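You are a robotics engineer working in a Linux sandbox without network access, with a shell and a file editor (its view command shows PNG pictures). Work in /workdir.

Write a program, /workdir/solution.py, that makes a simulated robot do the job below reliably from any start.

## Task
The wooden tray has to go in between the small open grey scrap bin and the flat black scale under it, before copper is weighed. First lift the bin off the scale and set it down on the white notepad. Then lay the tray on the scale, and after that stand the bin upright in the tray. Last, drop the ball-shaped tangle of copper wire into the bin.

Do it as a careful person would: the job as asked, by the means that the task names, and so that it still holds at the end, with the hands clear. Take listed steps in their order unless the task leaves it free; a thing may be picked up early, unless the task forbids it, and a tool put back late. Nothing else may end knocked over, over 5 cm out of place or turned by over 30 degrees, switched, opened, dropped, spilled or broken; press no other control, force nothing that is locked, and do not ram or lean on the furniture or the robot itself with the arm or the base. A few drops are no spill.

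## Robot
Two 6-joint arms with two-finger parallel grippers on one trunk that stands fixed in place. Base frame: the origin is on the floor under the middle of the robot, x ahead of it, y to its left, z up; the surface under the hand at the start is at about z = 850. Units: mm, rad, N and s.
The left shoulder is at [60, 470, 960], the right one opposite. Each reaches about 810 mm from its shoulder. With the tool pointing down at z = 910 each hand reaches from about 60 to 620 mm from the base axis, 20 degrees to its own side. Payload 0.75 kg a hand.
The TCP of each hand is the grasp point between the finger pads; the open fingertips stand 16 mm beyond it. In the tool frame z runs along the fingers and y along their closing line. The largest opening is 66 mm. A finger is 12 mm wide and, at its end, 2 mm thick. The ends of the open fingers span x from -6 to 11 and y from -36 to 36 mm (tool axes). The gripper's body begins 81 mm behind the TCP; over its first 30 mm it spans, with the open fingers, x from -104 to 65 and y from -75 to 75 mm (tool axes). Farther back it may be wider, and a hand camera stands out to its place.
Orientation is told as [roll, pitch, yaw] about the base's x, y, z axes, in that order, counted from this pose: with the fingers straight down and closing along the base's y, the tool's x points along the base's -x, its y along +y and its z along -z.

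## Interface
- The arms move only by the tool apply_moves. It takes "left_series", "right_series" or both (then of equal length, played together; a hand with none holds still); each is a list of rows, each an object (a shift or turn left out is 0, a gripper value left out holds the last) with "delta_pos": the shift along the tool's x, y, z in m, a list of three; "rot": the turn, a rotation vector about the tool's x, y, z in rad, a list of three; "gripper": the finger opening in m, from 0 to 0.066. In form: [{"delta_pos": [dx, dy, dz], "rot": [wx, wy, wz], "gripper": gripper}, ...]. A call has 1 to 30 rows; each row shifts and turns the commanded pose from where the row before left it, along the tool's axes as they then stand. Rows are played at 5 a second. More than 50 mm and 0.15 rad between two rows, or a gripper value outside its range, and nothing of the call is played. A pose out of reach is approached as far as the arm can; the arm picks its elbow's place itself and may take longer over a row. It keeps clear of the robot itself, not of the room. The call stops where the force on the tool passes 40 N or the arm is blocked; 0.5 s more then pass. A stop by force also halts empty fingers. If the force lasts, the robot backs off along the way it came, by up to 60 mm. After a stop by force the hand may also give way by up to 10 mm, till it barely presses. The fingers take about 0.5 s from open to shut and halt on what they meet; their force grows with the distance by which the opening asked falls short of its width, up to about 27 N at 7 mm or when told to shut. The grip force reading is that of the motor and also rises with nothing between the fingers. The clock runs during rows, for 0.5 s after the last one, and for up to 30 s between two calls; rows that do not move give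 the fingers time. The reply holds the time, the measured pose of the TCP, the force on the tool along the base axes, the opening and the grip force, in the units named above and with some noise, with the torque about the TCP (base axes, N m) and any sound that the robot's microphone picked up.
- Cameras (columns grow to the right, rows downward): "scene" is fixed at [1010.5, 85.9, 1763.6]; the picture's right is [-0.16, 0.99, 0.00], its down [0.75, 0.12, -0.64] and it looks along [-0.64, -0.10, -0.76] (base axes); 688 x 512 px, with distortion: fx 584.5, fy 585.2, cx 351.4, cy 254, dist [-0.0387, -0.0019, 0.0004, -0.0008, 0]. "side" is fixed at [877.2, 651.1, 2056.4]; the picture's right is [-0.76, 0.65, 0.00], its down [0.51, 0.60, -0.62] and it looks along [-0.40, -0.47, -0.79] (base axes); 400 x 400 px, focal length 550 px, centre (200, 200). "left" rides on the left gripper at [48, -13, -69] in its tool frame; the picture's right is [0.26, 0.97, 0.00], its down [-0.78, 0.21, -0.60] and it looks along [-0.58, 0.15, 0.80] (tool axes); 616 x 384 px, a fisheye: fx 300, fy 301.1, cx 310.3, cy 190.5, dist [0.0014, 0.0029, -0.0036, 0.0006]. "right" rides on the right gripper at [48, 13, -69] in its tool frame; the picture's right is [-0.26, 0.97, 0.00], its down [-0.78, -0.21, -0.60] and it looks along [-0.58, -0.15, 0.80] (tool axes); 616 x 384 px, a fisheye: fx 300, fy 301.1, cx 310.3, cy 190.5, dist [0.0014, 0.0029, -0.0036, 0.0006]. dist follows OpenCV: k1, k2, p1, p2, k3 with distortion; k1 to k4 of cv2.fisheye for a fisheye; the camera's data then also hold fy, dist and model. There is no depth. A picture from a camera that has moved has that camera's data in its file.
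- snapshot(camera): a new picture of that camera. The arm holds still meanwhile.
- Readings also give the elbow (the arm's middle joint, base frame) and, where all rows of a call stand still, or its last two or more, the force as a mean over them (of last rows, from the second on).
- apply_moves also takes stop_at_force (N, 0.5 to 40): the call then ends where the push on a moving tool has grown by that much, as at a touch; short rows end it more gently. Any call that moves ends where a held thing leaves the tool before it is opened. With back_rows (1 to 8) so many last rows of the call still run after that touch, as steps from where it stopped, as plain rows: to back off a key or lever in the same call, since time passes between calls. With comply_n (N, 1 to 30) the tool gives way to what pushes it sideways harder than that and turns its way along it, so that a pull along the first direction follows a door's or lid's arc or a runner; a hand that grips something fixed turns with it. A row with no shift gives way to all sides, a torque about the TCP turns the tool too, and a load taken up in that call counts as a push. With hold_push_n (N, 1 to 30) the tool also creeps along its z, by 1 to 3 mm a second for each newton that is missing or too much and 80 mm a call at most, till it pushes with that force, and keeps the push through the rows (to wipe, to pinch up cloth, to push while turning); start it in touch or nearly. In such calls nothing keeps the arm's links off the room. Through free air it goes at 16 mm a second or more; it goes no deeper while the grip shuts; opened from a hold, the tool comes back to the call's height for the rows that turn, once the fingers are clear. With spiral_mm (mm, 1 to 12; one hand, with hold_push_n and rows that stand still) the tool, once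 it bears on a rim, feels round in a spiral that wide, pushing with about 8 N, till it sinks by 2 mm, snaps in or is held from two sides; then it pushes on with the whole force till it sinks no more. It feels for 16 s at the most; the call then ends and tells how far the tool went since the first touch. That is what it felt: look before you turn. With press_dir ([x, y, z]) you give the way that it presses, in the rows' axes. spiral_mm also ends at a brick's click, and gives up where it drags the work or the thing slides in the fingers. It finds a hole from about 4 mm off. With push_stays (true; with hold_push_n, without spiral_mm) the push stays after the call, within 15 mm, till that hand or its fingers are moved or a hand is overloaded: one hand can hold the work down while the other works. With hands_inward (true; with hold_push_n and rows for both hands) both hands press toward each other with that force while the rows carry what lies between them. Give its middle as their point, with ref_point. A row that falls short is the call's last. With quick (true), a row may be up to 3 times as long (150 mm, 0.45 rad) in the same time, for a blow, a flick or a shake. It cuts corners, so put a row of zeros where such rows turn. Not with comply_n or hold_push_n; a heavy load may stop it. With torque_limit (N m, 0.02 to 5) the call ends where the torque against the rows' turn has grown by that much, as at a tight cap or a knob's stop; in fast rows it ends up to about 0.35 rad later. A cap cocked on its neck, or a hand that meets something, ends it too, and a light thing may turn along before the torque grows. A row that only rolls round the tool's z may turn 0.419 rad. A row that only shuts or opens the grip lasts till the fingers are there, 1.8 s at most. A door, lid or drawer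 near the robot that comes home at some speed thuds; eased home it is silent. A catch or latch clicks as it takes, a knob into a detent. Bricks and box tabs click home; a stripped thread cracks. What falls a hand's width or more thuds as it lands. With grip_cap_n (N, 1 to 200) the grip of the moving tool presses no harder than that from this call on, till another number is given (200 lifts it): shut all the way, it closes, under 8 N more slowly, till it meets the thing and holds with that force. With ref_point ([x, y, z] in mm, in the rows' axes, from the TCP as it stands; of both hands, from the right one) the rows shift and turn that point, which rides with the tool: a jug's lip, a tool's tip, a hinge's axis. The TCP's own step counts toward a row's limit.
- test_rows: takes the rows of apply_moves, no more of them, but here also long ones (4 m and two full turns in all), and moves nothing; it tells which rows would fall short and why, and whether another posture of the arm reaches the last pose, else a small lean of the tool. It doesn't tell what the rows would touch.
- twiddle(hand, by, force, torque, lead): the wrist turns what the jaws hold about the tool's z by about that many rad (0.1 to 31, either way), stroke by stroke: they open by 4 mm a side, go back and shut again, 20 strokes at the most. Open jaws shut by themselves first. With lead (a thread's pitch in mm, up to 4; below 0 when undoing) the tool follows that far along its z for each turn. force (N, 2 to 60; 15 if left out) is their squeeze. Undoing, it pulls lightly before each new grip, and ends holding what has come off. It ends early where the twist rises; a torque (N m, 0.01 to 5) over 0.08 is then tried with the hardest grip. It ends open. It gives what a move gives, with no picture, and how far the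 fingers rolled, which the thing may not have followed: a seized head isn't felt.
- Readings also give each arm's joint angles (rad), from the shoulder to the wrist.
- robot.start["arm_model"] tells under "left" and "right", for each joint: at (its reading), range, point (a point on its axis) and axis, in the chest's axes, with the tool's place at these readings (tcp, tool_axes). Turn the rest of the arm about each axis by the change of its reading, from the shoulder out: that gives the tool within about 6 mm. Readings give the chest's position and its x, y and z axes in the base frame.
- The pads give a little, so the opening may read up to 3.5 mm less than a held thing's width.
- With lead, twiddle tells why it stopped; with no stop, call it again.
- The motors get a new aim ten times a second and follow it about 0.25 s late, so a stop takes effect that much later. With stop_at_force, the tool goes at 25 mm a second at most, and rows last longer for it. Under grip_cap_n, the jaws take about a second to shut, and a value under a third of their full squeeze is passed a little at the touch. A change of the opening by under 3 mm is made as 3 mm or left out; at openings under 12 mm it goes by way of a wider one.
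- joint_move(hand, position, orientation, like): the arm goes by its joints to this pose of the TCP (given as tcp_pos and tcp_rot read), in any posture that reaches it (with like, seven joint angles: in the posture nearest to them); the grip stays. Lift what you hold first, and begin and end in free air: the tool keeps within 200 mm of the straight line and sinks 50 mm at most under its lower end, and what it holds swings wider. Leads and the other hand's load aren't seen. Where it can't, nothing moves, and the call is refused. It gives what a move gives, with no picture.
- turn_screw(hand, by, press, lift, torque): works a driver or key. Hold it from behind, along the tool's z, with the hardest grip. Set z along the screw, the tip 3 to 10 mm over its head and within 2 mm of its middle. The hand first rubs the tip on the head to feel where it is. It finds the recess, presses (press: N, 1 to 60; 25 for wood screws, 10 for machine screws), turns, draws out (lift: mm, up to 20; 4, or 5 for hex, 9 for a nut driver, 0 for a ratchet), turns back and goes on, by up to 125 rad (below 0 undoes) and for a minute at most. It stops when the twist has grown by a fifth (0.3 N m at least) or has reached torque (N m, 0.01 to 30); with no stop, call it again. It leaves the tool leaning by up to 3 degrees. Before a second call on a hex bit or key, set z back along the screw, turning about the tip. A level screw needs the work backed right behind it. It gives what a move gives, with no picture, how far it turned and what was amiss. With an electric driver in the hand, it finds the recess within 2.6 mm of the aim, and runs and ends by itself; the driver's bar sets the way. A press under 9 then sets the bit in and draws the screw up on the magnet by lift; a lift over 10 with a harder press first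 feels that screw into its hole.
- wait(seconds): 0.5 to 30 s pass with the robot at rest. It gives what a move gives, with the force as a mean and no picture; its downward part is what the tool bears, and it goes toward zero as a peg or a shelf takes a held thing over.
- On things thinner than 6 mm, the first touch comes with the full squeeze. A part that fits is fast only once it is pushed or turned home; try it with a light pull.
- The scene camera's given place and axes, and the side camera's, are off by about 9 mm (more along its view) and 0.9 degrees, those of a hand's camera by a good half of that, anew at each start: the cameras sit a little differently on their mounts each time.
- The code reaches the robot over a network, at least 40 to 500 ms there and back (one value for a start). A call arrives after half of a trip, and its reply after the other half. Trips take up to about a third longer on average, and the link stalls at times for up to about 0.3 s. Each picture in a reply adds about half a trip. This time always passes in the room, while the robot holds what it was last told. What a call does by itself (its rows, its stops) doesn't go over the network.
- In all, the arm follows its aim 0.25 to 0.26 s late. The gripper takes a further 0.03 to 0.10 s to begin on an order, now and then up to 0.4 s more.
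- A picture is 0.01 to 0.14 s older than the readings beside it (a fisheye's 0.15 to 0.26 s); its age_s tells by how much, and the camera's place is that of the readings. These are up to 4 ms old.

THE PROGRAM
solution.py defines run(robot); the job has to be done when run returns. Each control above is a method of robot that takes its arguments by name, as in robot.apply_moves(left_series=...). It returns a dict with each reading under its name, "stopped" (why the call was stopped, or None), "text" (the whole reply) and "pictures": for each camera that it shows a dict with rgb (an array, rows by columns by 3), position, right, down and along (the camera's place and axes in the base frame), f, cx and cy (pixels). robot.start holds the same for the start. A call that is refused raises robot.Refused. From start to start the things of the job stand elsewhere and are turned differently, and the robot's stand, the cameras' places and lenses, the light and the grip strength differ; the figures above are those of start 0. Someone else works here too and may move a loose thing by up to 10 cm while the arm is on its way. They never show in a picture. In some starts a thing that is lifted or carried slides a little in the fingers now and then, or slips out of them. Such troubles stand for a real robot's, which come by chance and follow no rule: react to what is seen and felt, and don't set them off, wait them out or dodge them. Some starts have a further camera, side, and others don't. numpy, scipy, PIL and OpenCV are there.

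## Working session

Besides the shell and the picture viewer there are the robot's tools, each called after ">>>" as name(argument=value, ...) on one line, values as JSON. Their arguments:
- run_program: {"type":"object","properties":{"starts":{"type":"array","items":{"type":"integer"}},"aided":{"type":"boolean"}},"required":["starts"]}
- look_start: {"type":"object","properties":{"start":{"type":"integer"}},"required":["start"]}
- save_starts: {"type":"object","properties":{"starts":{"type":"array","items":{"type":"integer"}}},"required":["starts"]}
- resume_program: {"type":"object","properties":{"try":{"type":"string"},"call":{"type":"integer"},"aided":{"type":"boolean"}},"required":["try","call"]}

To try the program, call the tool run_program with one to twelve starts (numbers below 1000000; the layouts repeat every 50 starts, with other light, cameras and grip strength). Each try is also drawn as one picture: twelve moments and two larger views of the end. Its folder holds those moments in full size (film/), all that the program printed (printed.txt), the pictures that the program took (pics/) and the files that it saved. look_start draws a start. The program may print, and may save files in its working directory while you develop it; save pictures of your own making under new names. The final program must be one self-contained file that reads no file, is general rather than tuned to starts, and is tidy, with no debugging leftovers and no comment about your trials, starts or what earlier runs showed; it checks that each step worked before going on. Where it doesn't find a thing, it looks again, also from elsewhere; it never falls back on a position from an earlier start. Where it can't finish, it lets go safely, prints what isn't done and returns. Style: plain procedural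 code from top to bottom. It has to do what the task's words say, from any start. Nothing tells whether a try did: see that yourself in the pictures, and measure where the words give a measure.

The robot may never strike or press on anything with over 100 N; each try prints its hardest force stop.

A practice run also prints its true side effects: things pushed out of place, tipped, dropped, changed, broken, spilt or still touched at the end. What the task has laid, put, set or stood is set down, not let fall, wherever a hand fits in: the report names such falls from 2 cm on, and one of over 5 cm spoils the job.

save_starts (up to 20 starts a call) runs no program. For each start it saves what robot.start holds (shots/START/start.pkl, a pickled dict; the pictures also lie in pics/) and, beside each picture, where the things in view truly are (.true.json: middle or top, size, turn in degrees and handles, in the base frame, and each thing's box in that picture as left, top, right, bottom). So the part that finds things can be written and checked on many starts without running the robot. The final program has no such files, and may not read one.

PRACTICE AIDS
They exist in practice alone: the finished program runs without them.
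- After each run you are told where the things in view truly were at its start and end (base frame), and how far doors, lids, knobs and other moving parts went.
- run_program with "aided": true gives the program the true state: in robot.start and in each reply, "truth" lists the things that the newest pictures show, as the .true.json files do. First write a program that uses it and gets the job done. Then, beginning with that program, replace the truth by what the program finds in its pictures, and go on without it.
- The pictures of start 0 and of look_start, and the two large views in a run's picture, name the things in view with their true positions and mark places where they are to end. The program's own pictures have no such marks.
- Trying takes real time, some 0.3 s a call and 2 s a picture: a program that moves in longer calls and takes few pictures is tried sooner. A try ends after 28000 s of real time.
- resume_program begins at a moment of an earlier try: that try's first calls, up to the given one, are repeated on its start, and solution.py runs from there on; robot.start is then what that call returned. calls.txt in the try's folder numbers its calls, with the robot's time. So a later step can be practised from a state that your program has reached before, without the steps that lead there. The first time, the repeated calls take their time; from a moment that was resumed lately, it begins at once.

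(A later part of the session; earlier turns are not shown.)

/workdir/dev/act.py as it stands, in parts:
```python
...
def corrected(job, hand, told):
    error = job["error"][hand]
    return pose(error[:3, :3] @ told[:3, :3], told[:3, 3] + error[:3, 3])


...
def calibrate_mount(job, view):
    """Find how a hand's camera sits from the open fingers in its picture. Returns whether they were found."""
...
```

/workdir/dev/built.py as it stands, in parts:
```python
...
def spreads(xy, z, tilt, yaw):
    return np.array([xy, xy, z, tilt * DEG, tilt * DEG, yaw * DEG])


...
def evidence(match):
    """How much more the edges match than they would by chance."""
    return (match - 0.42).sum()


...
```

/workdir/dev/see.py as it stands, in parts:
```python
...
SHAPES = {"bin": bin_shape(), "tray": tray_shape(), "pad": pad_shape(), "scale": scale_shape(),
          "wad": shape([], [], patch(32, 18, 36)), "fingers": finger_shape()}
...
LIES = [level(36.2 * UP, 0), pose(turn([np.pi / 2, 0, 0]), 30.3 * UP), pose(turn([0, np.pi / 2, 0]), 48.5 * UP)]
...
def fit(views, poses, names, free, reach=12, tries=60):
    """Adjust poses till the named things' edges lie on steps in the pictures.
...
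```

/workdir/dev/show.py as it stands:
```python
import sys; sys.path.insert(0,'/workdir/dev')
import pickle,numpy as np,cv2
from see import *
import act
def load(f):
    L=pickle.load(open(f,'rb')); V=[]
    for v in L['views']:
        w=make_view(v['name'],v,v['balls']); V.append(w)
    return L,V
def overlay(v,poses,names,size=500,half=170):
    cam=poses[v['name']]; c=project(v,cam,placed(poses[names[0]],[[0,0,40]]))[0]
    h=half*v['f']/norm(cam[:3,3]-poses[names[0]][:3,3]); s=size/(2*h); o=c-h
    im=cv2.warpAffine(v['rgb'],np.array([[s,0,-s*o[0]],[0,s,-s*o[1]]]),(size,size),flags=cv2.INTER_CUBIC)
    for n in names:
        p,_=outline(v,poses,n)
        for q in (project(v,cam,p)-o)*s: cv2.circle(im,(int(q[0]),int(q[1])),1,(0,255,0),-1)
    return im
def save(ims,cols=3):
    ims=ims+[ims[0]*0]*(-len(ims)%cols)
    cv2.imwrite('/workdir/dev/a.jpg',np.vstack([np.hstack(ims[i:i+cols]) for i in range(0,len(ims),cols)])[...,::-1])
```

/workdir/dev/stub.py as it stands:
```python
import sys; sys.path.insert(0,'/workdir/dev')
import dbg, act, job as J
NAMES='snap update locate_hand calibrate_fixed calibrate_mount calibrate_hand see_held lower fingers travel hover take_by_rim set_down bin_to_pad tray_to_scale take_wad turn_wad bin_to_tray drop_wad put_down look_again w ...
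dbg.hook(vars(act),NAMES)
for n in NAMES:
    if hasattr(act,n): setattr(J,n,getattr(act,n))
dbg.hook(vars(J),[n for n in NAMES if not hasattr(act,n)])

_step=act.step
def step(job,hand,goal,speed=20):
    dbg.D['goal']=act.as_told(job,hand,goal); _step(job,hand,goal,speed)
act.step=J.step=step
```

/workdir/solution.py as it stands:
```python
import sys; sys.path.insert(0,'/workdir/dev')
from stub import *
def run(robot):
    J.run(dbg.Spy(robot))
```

>>> run_program(starts=[104,116], aided=true)

```text
start 104: the program ran to its end; ended at 568 s after 389 calls; force stops 0; side effects: none; picture: runs/038_start104/film.png
truly, at the start (base frame, mm): parts bin middle [460.0, -10.0, 931.0], turned 90.0 degrees; notepad middle [397.0, -291.0, 854.0], turned 179.0 degrees; wooden tray middle [383.0, 255.0, 865.0], turned -175.0 degrees; kitchen scale pan top [458.0, -10.0, 868.0], turned -90.0 degrees; wooden tray top [383.0, 255.0, 858.0], turned -175.0 degrees; tangled copper wad middle [649.0, 138.0, 886.0], turned 6.0 degrees; parts bin top [460.0, -10.0, 873.0], turned 90.0 degrees; kitchen scale middle [440.0, -10.0, 859.0], turned -90.0 degrees; steel rule middle [624.0, -514.0, 851.0], turned 122.0 degrees
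truly, at the end (base frame, mm): parts bin middle [470.0, -15.0, 938.0], turned -180.0 degrees; notepad middle [397.0, -291.0, 854.0], turned 178.0 degrees; wooden tray middle [470.0, -10.0, 883.0], turned 90.0 degrees; kitchen scale pan top [458.0, -10.0, 868.0], turned -90.0 degrees; wooden tray top [470.0, -10.0, 876.0], turned 90.0 degrees; tangled copper wad middle [476.0, -69.0, 910.0], turned 110.0 degrees; parts bin top [470.0, -15.0, 880.0], turned -180.0 degrees; kitchen scale tare button middle [354.0, -65.0, 869.0], slid to -0.0 (shut 0.0, open 2.0); kitchen scale middle [440.0, -10.0, 859.0], turned -90.0 degrees; varnish tin lid middle [600.0, -260.0, 857.0], turned 90.0 degrees; copper wire hank middle [622.0, 290.0, 858.0], turned 42.0 degrees; green scrap carton middle [674.0, 354.0, 915.0], turned 51.0 degrees
truly, parts that move: kitchen scale tare button slides from 0 (shut) to 2 (open) mm: -0 at the start, -0 to -0 on the way, -0 at the end; small red pliers handle turns from 0 (shut) to 32 (open) degrees: 0 at the start, 0 to 0 on the way, 0 at the end
Trouble: the hand does not find its place over the wad
Trouble: the hand does not find its place over the wad
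Trouble: the hand does not find its place over the wad
The job is done.

start 116: the program ran to its end; ended at 389 s after 334 calls; force stops 0; side effects: none; picture: runs/038_start116/film.png
truly, at the start (base frame, mm): parts bin middle [510.0, 40.0, 931.0], turned 90.0 degrees; notepad middle [406.0, -212.0, 854.0], turned 85.0 degrees; wooden tray middle [430.0, 331.0, 865.0], turned 109.0 degrees; kitchen scale pan top [508.0, 40.0, 868.0], turned -90.0 degrees; wooden tray top [430.0, 331.0, 858.0], turned 109.0 degrees; tangled copper wad middle [697.0, 158.0, 886.0], turned 174.0 degrees; parts bin top [510.0, 40.0, 873.0], turned 90.0 degrees; kitchen scale middle [490.0, 40.0, 859.0], turned -90.0 degrees
truly, at the end (base frame, mm): parts bin middle [516.0, 21.0, 938.0], turned -179.0 degrees; notepad middle [406.0, -212.0, 854.0], turned 85.0 degrees; wooden tray middle [519.0, 21.0, 883.0], turned 90.0 degrees; kitchen scale pan top [508.0, 40.0, 868.0], turned -90.0 degrees; tangled copper wad middle [485.0, 99.0, 929.0], turned -122.0 degrees; parts bin top [516.0, 21.0, 880.0], turned -179.0 degrees; kitchen scale tare button middle [404.0, -15.0, 869.0], slid to -0.0 (shut 0.0, open 2.0); kitchen scale middle [490.0, 40.0, 859.0], turned -90.0 degrees
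truly, parts that move: kitchen scale tare button slides from 0 (shut) to 2 (open) mm: -0 at the start, -0 to -0 on the way, -0 at the end; small red pliers handle turns from 0 (shut) to 32 (open) degrees: 0 at the start, 0 to 0 on the way, 0 at the end
The job is done.
```

```bash
cd /workdir; cp dev/built.py solution.py; head -c 1500 runs/037_start116/calls.txt; ls runs/037_start116/pics | head -40; grep -n "tare" runs/024_start11/dbg.txt; grep -n "moved" runs/038_start116/dbg.txt
```

```text
1 1.6 s apply_moves
2 3.0 s apply_moves
3 4.4 s apply_moves
4 5.5 s wait
5 5.5 s snapshot
6 5.7 s snapshot
7 10.4 s apply_moves
8 11.4 s wait
9 11.5 s snapshot
10 13.2 s apply_moves
11 14.2 s wait
12 14.3 s snapshot
13 15.5 s wait
14 15.6 s snapshot
15 15.7 s snapshot
16 21.5 s apply_moves
17 23.1 s apply_moves
18 24.8 s apply_moves
19 26.4 s apply_moves
20 27.4 s wait
21 27.5 s snapshot
22 27.6 s snapshot
23 27.7 s snapshot
24 31.4 s apply_moves
25 33.0 s apply_moves
26 34.5 s apply_moves
27 35.9 s apply_moves
28 37.0 s apply_moves
29 38.2 s apply_moves
30 39.8 s apply_moves
31 41.1 s apply_moves
32 42.2 s wait
33 42.2 s snapshot
34 42.4 s snapshot
35 42.5 s snapshot
36 44.3 s apply_moves
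37 45.8 s apply_moves
38 47.4 s apply_moves
39 48.5 s wait
40 48.5 s snapshot
41 48.6 s snapshot
42 48.7 s snapshot
43 50.9 s apply_moves
44 52.5 s apply_moves
45 54.0 s apply_moves
46 55.7 s apply_moves
47 57.3 s apply_moves
48 58.4 s wait
49 58.4 s snapshot
50 58.5 s snapshot
51 58.6 s snapshot
52 59.9 s wait
53 60.0 s snapshot
54 60.1 s snapshot
55 60.2 s snapshot
56 62.0 s apply_moves
57 63.6 s apply_moves
58 64.7 s apply_moves
59 65.9 s apply_moves
60 67.1 s apply_moves
61 68.2 s apply_moves
62 69.0 s apply_moves
63 70.1 s wait
64 70.1 s snapshot
65 70.2 s snapshot
66 70.3 s snapshot
67 72.2 s apply_moves
68 73.1 s apply_moves
69 74.5 s apply_moves
70 75.9 s apply_moves
71 77.1 s apply_moves
72 78.3 s apply_moves
73 79.8 s apply_moves
74 80.8 s apply_moves
75 81.9 s wait
76 81.9 s snap000_left.json
000_left.png
000_right.json
000_right.png
000_scene.json
000_scene.png
000_side.json
000_side.png
006_scene.json
006_scene.png
007_side.json
007_side.png
011_left.json
011_left.png
014_right.json
014_right.png
016_scene.json
016_scene.png
017_side.json
017_side.png
025_scene.json
025_scene.png
026_side.json
026_side.png
027_right.json
027_right.png
039_scene.json
039_scene.png
040_side.json
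040_side.png
041_right.json
041_right.png
047_scene.json
047_scene.png
048_side.json
048_side.png
049_right.json
049_right.png
057_scene.json
057_scene.png
260:* moved kitchen scale tare button [ 10. -12.   0.]
```

View /workdir/runs/037_start116/film.png

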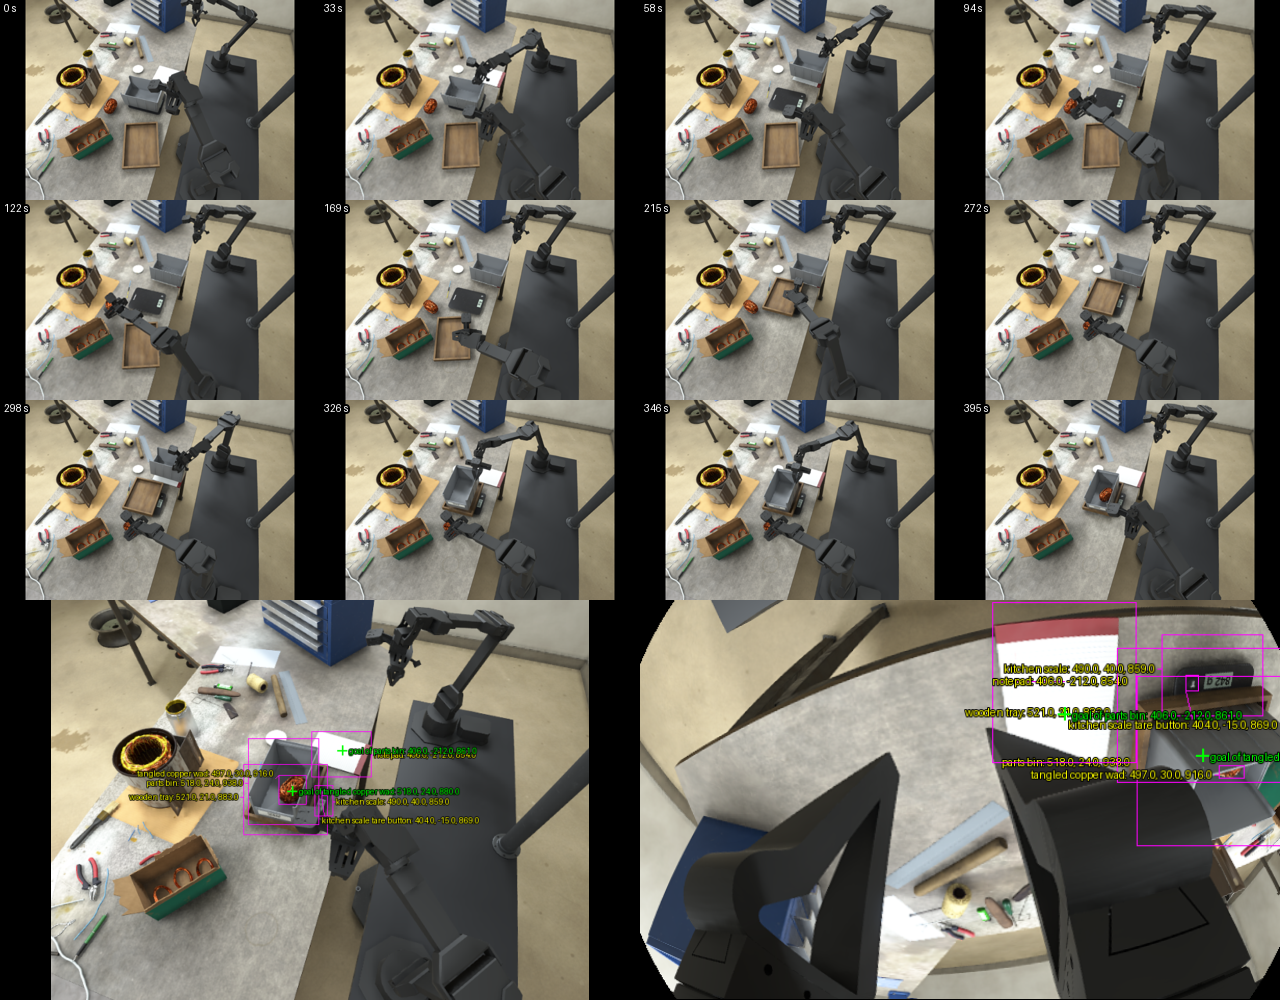

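```bash
cd /workdir; python3 - <<'E'
import cv2,glob,numpy as np
rows=[]
for r in ('037_start116','038_start116'):
    f=sorted(glob.glob(f'runs/{r}/pics/*_scene.png')); print(r,[x[-13:-10] for x in f[:9]])
    ims=[cv2.resize(cv2.imread(x)[130:290,250:400],None,fx=1.6,fy=1.6,interpolation=cv2.INTER_CUBIC) for x in [f[0],f[3],f[4],f[5],f[6]]]
    e=cv2.imread(f'runs/{r}/film.png')[630:760,1130:1280]
    rows.append(np.hstack(ims+[cv2.resize(e,(295,256))]))
cv2.imwrite('dev/a.jpg',np.vstack(rows))
E
sed -n 1,60p runs/038_start116/dbg.txt | cut -c1-200 | sed -n 22,60p
```

```text
037_start116 ['000', '006', '016', '025', '039', '047', '057', '061', '073']
038_start116 ['000', '006', '016', '025', '039', '047', '057', '061', '073']
< hand right True [13.3  3.5 -6.7] [-0.3 -4.9  0.7] by [13.3  3.5 -6.7]
  snap 15 scene side
> wad_in_bin .
< wad_in_bin False
< update True  | bin [524.7  50.3 930.8] y0.7 t0.0 (e [-0.6 -0.7 -0.1] -0 T0)
< update True  | tray [441.7 341.5 865. ] y109.9 t0.0 (e [0.2 0.5 0.1] 0 T0)
< update True  | wad [711.4 171.4 886. ] y85.1 t0.0 (e [ 0.6 -0.1  0.1] 0 T0)
> bin_to_pad
> take_by_rim bin .
> fingers right 44
  #16 t21.4 r n4 [ 290.8 -311.1 1126. ] [-0.4 -7.5  0.3] cmd [0. 0. 0.] miss [ 0.2  0.2 -0.3] p-2.2 g43.9/0 F[-2 -2  1]
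< fingers 43.9
> travel right [ 475.6  -22.3 1039.1] 975.0
  #17 t23.1 r n5 [ 348.  -215.7 1101.6] [ -0.4 -14.3   0.1] cmd [ 58.5  96.1 -23.8] miss [0.  0.3 2.3] p-0.1 g43.9/0 F[-8 -9 -6]
  #18 t24.6 r n5 [ 406.9 -121.6 1073.6] [ -0.7 -21.3  -0.4] cmd [ 58.5  92.4 -29.7] miss [0.6 1.8 2.1] p1.4 g43.9/0 F[-11 -13  -6]
  #19 t26.3 r n5 [ 469.6  -26.9 1045. ] [  0.1 -28.3  -0.7] cmd [ 58.2  91.9 -28.9] miss [4.7 3.1 1.3] p0.3 g43.9/0 F[-12 -19  -7]
  snap 23 scene side right
< update True  | bin [524.8  50.3 930.8] y0.7 t0.0 (e [-0.6 -0.8 -0.1] -0 T0)
< hand right True [ 9.6 16.4 -0.3] [-1.6 -4.4  0.8] by [-0.4  8.7  3.1]
> lower right [475.7 -22.3 984.1] 0
  #24 t31.8 r n6 [ 463.3  -39.2 1030.6] [  1.4 -28.9  -0.9] cmd [ -5.4 -15.1   8.5] miss [-2.8 -0.5 -2.2] p-9.6 g43.9/0 F[17 25  7]
  #25 t33.4 r n5 [ 466.2  -38.6 1021.8] [  1.7 -28.6  -1.4] cmd [  4.2   0.9 -35.4] miss [-0.5  0.9  3.2] p1.7 g43.9/0 F[-1  1  5]
  #26 t35.0 r n5 [ 466.1  -39.4 1007.6] [  2.1 -28.4  -2.3] cmd [-1.  -3.1 13.4] miss [-0.7  0.1 -2.2] p-9.4 g43.9/0 F[18 25  6]
  #27 t36.5 r n5 [467.8 -40.  995.1] [  1.9 -28.7  -1.9] cmd [  0.9  -0.4 -12.2] miss [ 0.8 -0.3 -0.5] p-9.8 g43.9/0 F[18 25  5]
  #28 t37.7 r n3 [468.5 -41.3 992.8] [  1.8 -29.   -2.5] cmd [ -0.2   0.4 -21.2] miss [ 1.1 -1.4  4. ] p-1.9 g43.9/0 F[8 9 6]
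  #29 t38.9 r n3 [467.4 -42.  983. ] [  1.6 -28.8  -2.5] cmd [-1.1  1.4 -7.1] miss [ 0.  -2.  -5.8] p-3.2 g43.9/0 F[ 8 11  5]
< lower -1.8217948432080675
> fingers right 0
  #30 t40.4 r n4 [467.3 -41.4 984.3] [  1.8 -28.7  -2.6] cmd [0. 0. 0.] miss [-0.1  0.6  1.3] p-2.5 g2.9/26 F[5 7 4]
< fingers 2.9
  #31 t41.8 r n4 [ 467.2  -41.9 1004.6] [  1.4 -29.   -2.2] cmd [ 0.5 -0.1 45.6] miss [-0.2  0.1 -2.4] p-11.6 g2.9/26 F[ -2  -2 -11]
> see_held bin
  snap 35 scene side right
< see_held [-49.4 -73.7 115.3]  | bin [525.4  47.2 949.9] y-0.3 t2.2 (e [-1.  -0.8 -1. ] -0 T2)
> hover bin [490.2 -41.6 888.9] 14
  #36 t45.0 r n5 [ 452.1  -69.  1000. ] [  0.5 -28.3  -1.7] cmd [-13.7 -30.9  -4.6] miss [-2.6  1.5 -6.1] p-13.8 g2.9/26 F[17 24  1]
  #37 t46.6 r n5 [ 441.7  -99.  1009.2] [  2.5 -29.   -4.2] cmd [ -9.7 -30.6   6.6] miss [-0.7  0.6  2.6] p-13.4 g2.9/26 F[14 19  0]
  #38 t48.2 r n5 [ 431.4 -130.  1005.5] [  2.5 -29.4  -4.7] cmd [-11.4 -29.7  -2.6] miss [ 1.1 -1.3 -1.1] p-14.5 g2.9/26 F[13 18 -1]
> see_held bin
```

View /workdir/dev/a.jpg

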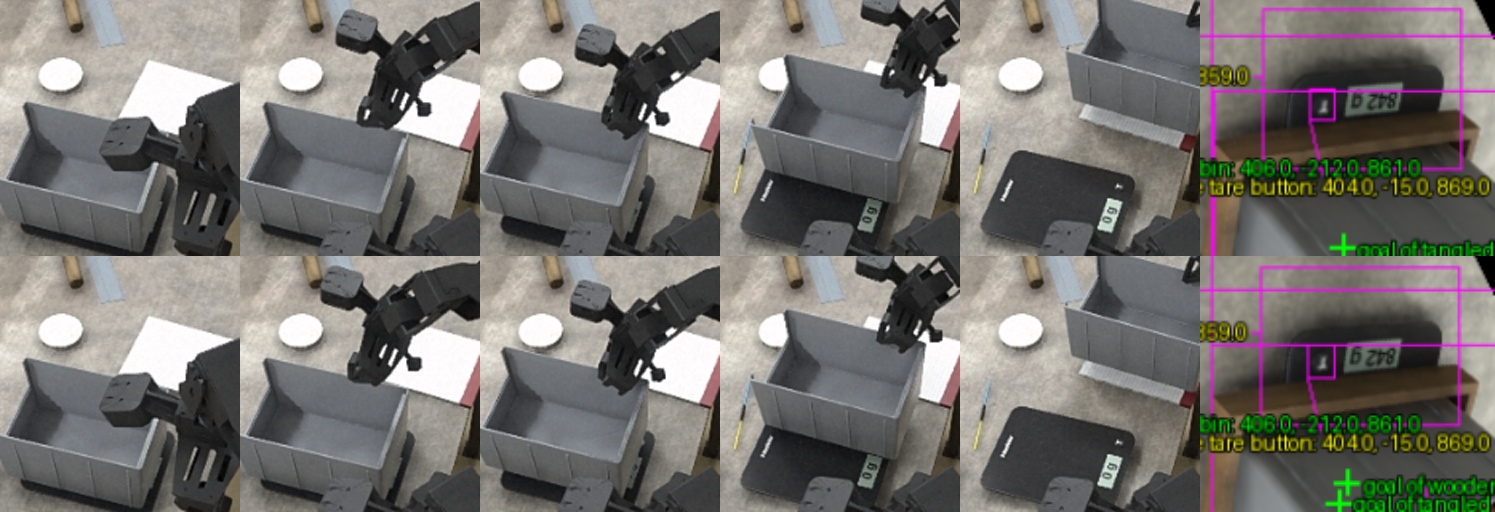

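```bash
cd /workdir; grep -v "^  #" runs/038_start104/dbg.txt | grep -n "turn_wad\|take_wad\|hand left\|update.*wad\|snap.*left\|^> [bt].*_to_\|!" | cut -c1-170 | sed -n 1,75p
```

```text
6:> calibrate_hand left
9:  snap 10 left
11:< hand left True [ -0.5 -21.3  -1. ] [-2.  -1.3 -1.6] by [ -0.5 -21.3  -1. ]
23:< update True  | wad [643.2 108.6 886. ] y96.3 t0.0 (e [0.  1.  0.1] -0 T0)
24:> bin_to_pad
69:< update True  | wad [643.2 108.6 886. ] y96.3 t0.0 (e [0.1 0.9 0.1] -0 T0)
70:> turn_wad
74:  snap 90 scene side left
75:< update True  | wad [643.3 108.6 886. ] y96.3 t0.0 (e [0.1 1.  0.1] 0 T0)
76:< hand left False [ -7.  -24.6  -0.8] [-1.6 -0.4 -2.2] by [0. 0. 0.]
78:  snap 94 scene side left
79:< update True  | wad [643.3 108.6 886. ] y96.1 t0.0 (e [0.1 0.9 0.1] -0 T0)
80:< hand left False [ -7.  -24.6  -0.8] [-1.6 -0.4 -2.2] by [0. 0. 0.]
82:  snap 98 scene side left
83:< update True  | wad [643.3 108.6 886. ] y96.1 t0.0 (e [0.1 0.9 0.1] -0 T0)
84:< hand left False [ -7.  -24.6  -0.8] [-1.6 -0.4 -2.2] by [0. 0. 0.]
86:  snap 102 scene side left
87:< update True  | wad [643.3 108.6 886. ] y96.1 t0.0 (e [0.1 0.9 0.1] -0 T0)
88:< hand left False [ -7.  -24.6  -0.8] [-1.6 -0.4 -2.2] by [0. 0. 0.]
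89:! turn_wad Trouble('the hand does not find its place over the wad')
99:< update True  | wad [643.3 108.5 886. ] y96.3 t0.0 (e [0.1 0.9 0.1] 0 T0)
100:> turn_wad
104:  snap 124 scene side left
105:< update True  | wad [643.3 108.6 886. ] y96.0 t0.0 (e [0.2 1.  0.1] -0 T0)
106:< hand left False [ -7.1 -24.6  -0.8] [-1.6 -0.4 -2.2] by [0. 0. 0.]
108:  snap 128 scene side left
109:< update True  | wad [643.3 108.6 886. ] y96.2 t0.0 (e [0.1 1.  0.1] -0 T0)
110:< hand left False [ -7.1 -24.6  -0.8] [-1.6 -0.4 -2.2] by [0. 0. 0.]
112:  snap 132 scene side left
113:< update True  | wad [643.3 108.6 886. ] y96.1 t0.0 (e [0.1 0.9 0.1] -0 T0)
114:< hand left False [ -7.1 -24.6  -0.8] [-1.6 -0.4 -2.2] by [0. 0. 0.]
116:  snap 136 scene side left
117:< update True  | wad [643.3 108.7 886. ] y96.4 t0.0 (e [0.1 1.  0.1] 0 T0)
118:< hand left False [ -7.1 -24.6  -0.8] [-1.6 -0.4 -2.2] by [0. 0. 0.]
119:! turn_wad Trouble('the hand does not find its place over the wad')
129:< update True  | wad [643.2 108.6 886. ] y96.1 t0.0 (e [0.1 0.9 0.1] -0 T0)
130:> turn_wad
134:  snap 157 scene side left
135:< update True  | wad [643.3 108.6 886. ] y96.1 t0.0 (e [0.2 1.  0.1] -0 T0)
136:< hand left False [ -7.1 -24.7  -0.9] [-1.6 -0.4 -2.2] by [0. 0. 0.]
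138:  snap 161 scene side left
139:< update True  | wad [643.3 108.7 886. ] y96.1 t0.0 (e [0.2 1.  0.1] -0 T0)
140:< hand left False [ -7.1 -24.7  -0.9] [-1.6 -0.4 -2.2] by [0. 0. 0.]
142:  snap 165 scene side left
143:< update True  | wad [643.3 108.6 886. ] y96.2 t0.0 (e [0.1 1.  0.1] -0 T0)
144:< hand left False [ -7.1 -24.7  -0.9] [-1.6 -0.4 -2.2] by [0. 0. 0.]
146:  snap 169 scene side left
147:< update True  | wad [643.3 108.6 886. ] y96.3 t0.0 (e [0.2 1.  0.1] -0 T0)
148:< hand left False [ -7.1 -24.7  -0.9] [-1.6 -0.4 -2.2] by [0. 0. 0.]
149:! turn_wad Trouble('the hand does not find its place over the wad')
159:< update True  | wad [643.2 108.5 886. ] y96.2 t0.0 (e [0.1 0.9 0.1] -0 T0)
160:> tray_to_scale
167:  snap 192 scene side left
169:< hand left False [ -6.4 -22.6  -2.9] [-2.  -0.1 -1.6] by [0. 0. 0.]
171:  snap 196 scene side left
173:< hand left True [ -2.7 -33.6   3.8] [-0.9 -2.  -4.5] by [  3.6 -11.    6.7]
179:  snap 211 scene side left
183:  snap 216 scene side left
187:  snap 220 scene side left
191:  snap 232 scene side left
194:  snap 238 scene side left
199:  snap 245 scene side left
204:  snap 255 scene side left
217:< update True  | wad [643.2 108.5 886. ] y96.1 t0.0 (e [0.1 0.8 0.1] -0 T0)
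218:> take_wad
222:  snap 276 scene side left
223:< update True  | wad [641.9 108.9 886. ] y96.7 t0.0 (e [0.8 1.3 0.1] -2 T0)
224:< hand left True [-12.1 -34.1  -1.9] [ 2.4 -3.8 -1. ] by [-12.5  -2.6  -7.1]
233:> bin_to_tray
```

```bash
cd /workdir; cat dev/t26.py; cat dev/t15.py; ls runs/038_start104/*.pkl | xargs -n1 basename | tr '\n' ' '
```

```text
from show import *
ims=[]
for f in sys.argv[2:]:
    s,n=f.split(':'); L,V=load('/workdir/runs/%s/look%03d.pkl'%(s,int(n))); job=L['job']; job['poses'].setdefault('lie',LIES[0]); name=sys.argv[1]
    V=[v for v in V if v['name'] in('scene','side')]
    if name not in job['grips']: act.update(job,V,name)
    print(job['poses'][name][:3,3].round(1),{v['name']:(lambda m:(len(m),m.mean().round(2)))(fit([v],job['poses'],[name],{name:(job['poses'][name][:3,3],spreads(.01,0,0,0))},6,1)[1][name]) for v in V})
    ims+=[overlay(v,job['poses'],[name],420) for v in V]
save(ims,len(ims) if len(ims)<5 else 4)
from show import *
import act
ims=[]
for f in sys.argv[1:]:
    s,n=f.split(':'); L,V=load('/workdir/runs/%s/look%03d.pkl'%(s,int(n))); job=L['job']; v=V[-1]; hand=v['name']
    told=v['told']@inv(job['told mount'][hand]); guess=act.corrected(job,hand,told); P=dict(job['poses'],**{hand:guess@job['mount'][hand]})
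    names=[n for n in P if n in SHAPES]
    Q,m=fit([v],P,names,{hand:(guess[:3,3],act.NEAR)},44,200)
    print(f,{k:(len(x),round(x.sum(),1)) for k,x in m.items()},evidence(np.concatenate(list(m.values()))).round(1),(Q[hand]@inv(job['mount'][hand]))[:3,3]-guess[:3,3],angles(Q[hand]@inv(P[hand]))/DEG)
    im=v['rgb'].copy()
    for PP,col in((P,(255,0,255)),(Q,(0,255,0))):
        for n in names:
            p,_=outline(v,PP,n)
            for q in project(v,PP[hand],p): cv2.circle(im,(int(q[0]),int(q[1])),2,col,-1)
    ims.append(im)
save(ims,2)
look007.pkl look010.pkl look013.pkl look016.pkl look024.pkl look037.pkl look044.pkl look053.pkl look058.pkl look068.pkl look080.pkl look090.pkl look094.pkl look098.pkl look102.pkl look114.pkl look124.pkl look128.pkl look132.pkl look136.pkl look147.pkl look157.pkl look161.pkl look165.pkl look169.pkl look180.pkl look183.pkl look192.pkl look196.pkl look211.pkl look216.pkl look220.pkl look232.pkl look238.pkl look245.pkl look255.pkl look266.pkl look276.pkl look298.pkl look306.pkl look319.pkl look326.pkl look335.pkl look342.pkl look356.pkl look367.pkl look389.pkl 
```

```bash
cd /workdir/dev; python3 t15.py 038_start104:10 038_start104:90 038_start104:192 038_start104:276
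```

```text
Traceback (most recent call last):
  File "/workdir/dev/t15.py", line 6, in <module>
    told=v['told']@inv(job['told mount'][hand]); guess=act.corrected(job,hand,told); P=dict(job['poses'],**{hand:guess@job['mount'][hand]})
                                                                                                                       ~~~~~~~~~~~~^^^^^^
KeyError: 'left'
```

View /workdir/dev/a.jpg

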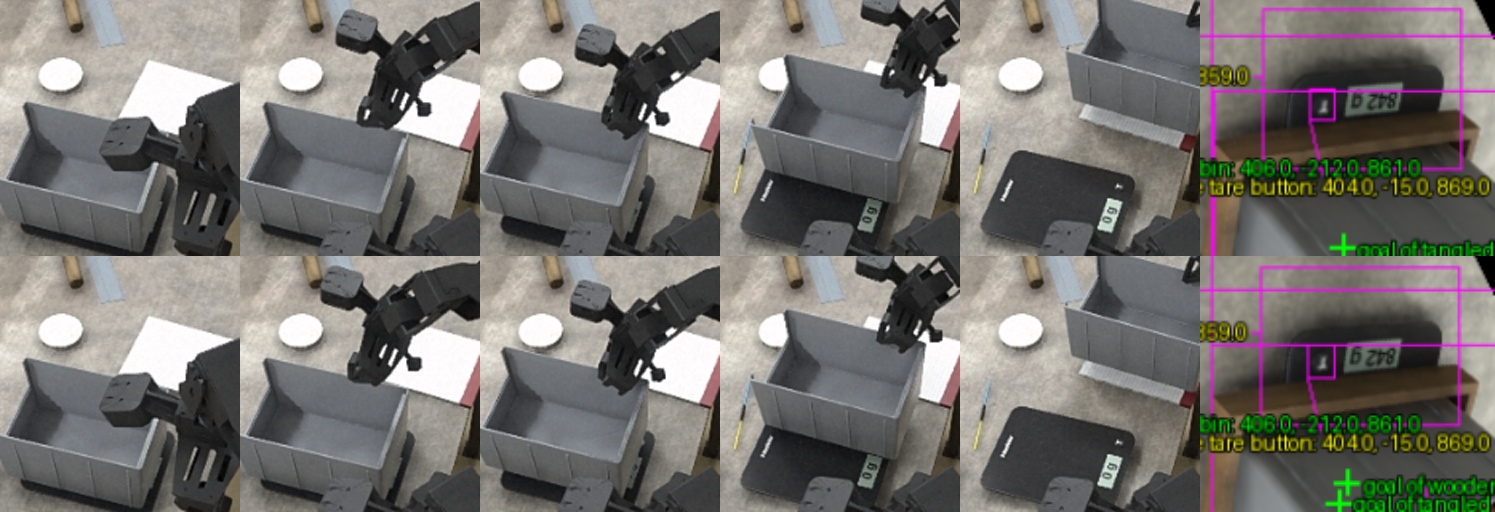

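```bash
cd /workdir/dev; sed -i "s|v=V\[-1\]; hand=v\['name'\]|v=V[-1]; hand=v['name']\n    if hand not in job['mount']: act.calibrate_mount(job,v)|" t15.py; python3 t15.py 038_start104:10 038_start104:90 038_start104:192 038_start104:276
```

```text
038_start104:10 {'bin': (67, np.float64(31.7)), 'tray': (102, np.float64(61.5)), 'pad': (6, np.float64(1.1)), 'wad': (0, np.float64(0.0))} 20.9 [ -0.27263004 -20.87277404  -1.19811985] [-2.10980289 -1.28555856 -1.62980294]
038_start104:90 {'bin': (0, np.float64(0.0)), 'tray': (0, np.float64(0.0)), 'pad': (0, np.float64(0.0)), 'wad': (21, np.float64(4.8)), 'scale': (0, np.float64(0.0))} -4.1 [ 1.33782507 -6.08871804  3.77170341] [-0.54002525 -0.15790705 -0.02314814]
038_start104:192 {'bin': (0, np.float64(0.0)), 'tray': (71, np.float64(37.4)), 'pad': (0, np.float64(0.0)), 'wad': (7, np.float64(0.6)), 'scale': (10, np.float64(4.8))} 5.8 [  4.3649153  -11.03054148   6.95816869] [ 1.03824064 -1.63428758 -2.73246055]
038_start104:276 {'bin': (23, np.float64(5.4)), 'tray': (84, np.float64(37.9)), 'pad': (6, np.float64(0.8)), 'wad': (32, np.float64(24.1)), 'scale': (0, np.float64(0.0))} 7.3 [-11.92103566  -2.42816031  -6.71060086] [ 2.07869654 -0.09145334  1.02164087]
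```

View /workdir/dev/a.jpg

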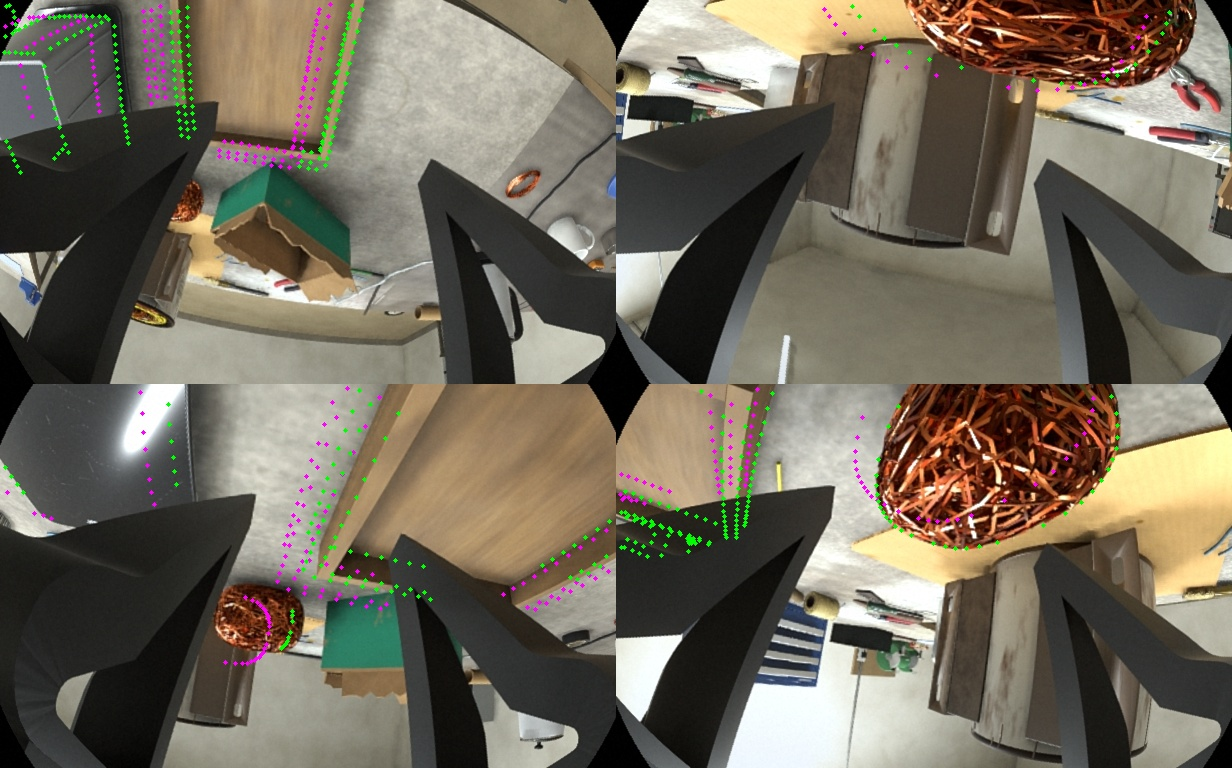

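```bash
cd /workdir/dev; cat show.py; nproc; ls -d ../runs/*/ | wc -l; for r in ../runs/0{20,21,22,23,24,25,27,28,29,30,31,32,35,38}_*; do n=$(ls $r/look*.pkl 2>/dev/null | wc -l); echo -n "$(basename $r):$n "; done; cat > t30.py <<'E'
from show import *
import act,glob,re,time,multiprocessing as mp
def cases():
    out=[]
    for d in sorted(glob.glob('/workdir/runs/0[23][0-9]_*')):
        try: L=open(d+'/dbg.txt').read().split('\n')
        except: continue
        n=None; first=set()
        for l in L:
            m=re.match(r'  snap (\d+)',l)
            if m: n=int(m[1])
            m=re.match(r'< hand (\w+) (\w+)',l)
            if m:
                import os
                if os.path.exists(d+'/look%03d.pkl'%n): out.append((d.split('/')[-1],n,m[1] not in first))
                if m[2]=='True': first.add(m[1])
    return out
def get(c):
    L,V=load('/workdir/runs/%s/look%03d.pkl'%c[:2]); job=L['job']; v=V[-1]; hand=v['name']; job['poses'].setdefault('lie',LIES[0])
    if c[2]: act.calibrate_mount(job,v)
    told=v['told']@inv(job['told mount'][hand]); guess=act.corrected(job,hand,told)
    return job,v,hand,told,guess
def run(job,v,hand,guess,spread,reach=44,tries=200):
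    P=job['poses']; names=[n for n in P if n in SHAPES]
    Q,m=fit([v],dict(P,**{hand:guess@job['mount'][hand]}),names,{hand:(guess[:3,3],spread)},reach,tries)
    return Q[hand]@inv(job['mount'][hand]),sum(max(0,evidence(p)) for p in m.values()),sum(len(p) for p in m.values())
def one(c):
    cv2.setNumThreads(1)
    job,v,hand,told,guess=get(c); s=spreads(10,4,2.5,3) if c[2] else act.NEAR; t=time.process_time()
    A=run(job,v,hand,guess,s); t1=time.process_time()-t
    B=run(job,v,hand,guess,2.5*s,64,600); t2=time.process_time()-t-t1
    C=run(job,v,hand,B[0],act.NEAR)
    return c,hand,told,guess,A,B,C,t1,t2
if __name__=='__main__':
    C=cases(); print(len(C))
    R=mp.Pool().map(one,C,1); pickle.dump(R,open('t30.pkl','wb'))
E
export OMP_NUM_THREADS=1 OPENBLAS_NUM_THREADS=1; time python3 t30.py
```

```text
import sys; sys.path.insert(0,'/workdir/dev')
import pickle,numpy as np,cv2
from see import *
import act
def load(f):
    L=pickle.load(open(f,'rb')); V=[]
    for v in L['views']:
        w=make_view(v['name'],v,v['balls']); V.append(w)
    return L,V
def overlay(v,poses,names,size=500,half=170):
    cam=poses[v['name']]; c=project(v,cam,placed(poses[names[0]],[[0,0,40]]))[0]
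    h=half*v['f']/norm(cam[:3,3]-poses[names[0]][:3,3]); s=size/(2*h); o=c-h
    im=cv2.warpAffine(v['rgb'],np.array([[s,0,-s*o[0]],[0,s,-s*o[1]]]),(size,size),flags=cv2.INTER_CUBIC)
    for n in names:
        p,_=outline(v,poses,n)
        for q in (project(v,cam,p)-o)*s: cv2.circle(im,(int(q[0]),int(q[1])),1,(0,255,0),-1)
    return im
def save(ims,cols=3):
    ims=ims+[ims[0]*0]*(-len(ims)%cols)
    cv2.imwrite('/workdir/dev/a.jpg',np.vstack([np.hstack(ims[i:i+cols]) for i in range(0,len(ims),cols)])[...,::-1])
2
109
020_start32:16 021_start16:31 021_start32:33 021_start37:32 021_start9:42 022_start1:55 022_start14:33 022_start2:28 022_start25:14 022_start3:28 022_start31:12 022_start4:62 022_start5:32 022_start6:30 022_start7:89 023_start1:33 023_start14:34 023_start17:30 023_start20:33 023_start25:32 023_start31:34 023_start4:35 023_start7:31 024_start10:31 024_start11:27 024_start12:34 024_start18:35 024_start22:30 024_start8:36 025_start11:124 025_start13:68 025_start18:119 025_start2:42 027_start13:6 028_start13:12 029_start13:5 030_start13:8 031_start13:8 032_start26:34 032_start27:32 032_start28:28 032_start29:31 032_start30:32 032_start33:29 032_start34:31 032_start35:28 032_start36:35 032_start38:31 032_start39:36 032_start68:28 035_start52:45 035_start61:42 035_start63:34 035_start68:46 038_start104:47 038_start116:35 671
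real	2m43.474s
user	5m10.014s
sys	0m8.967s
```

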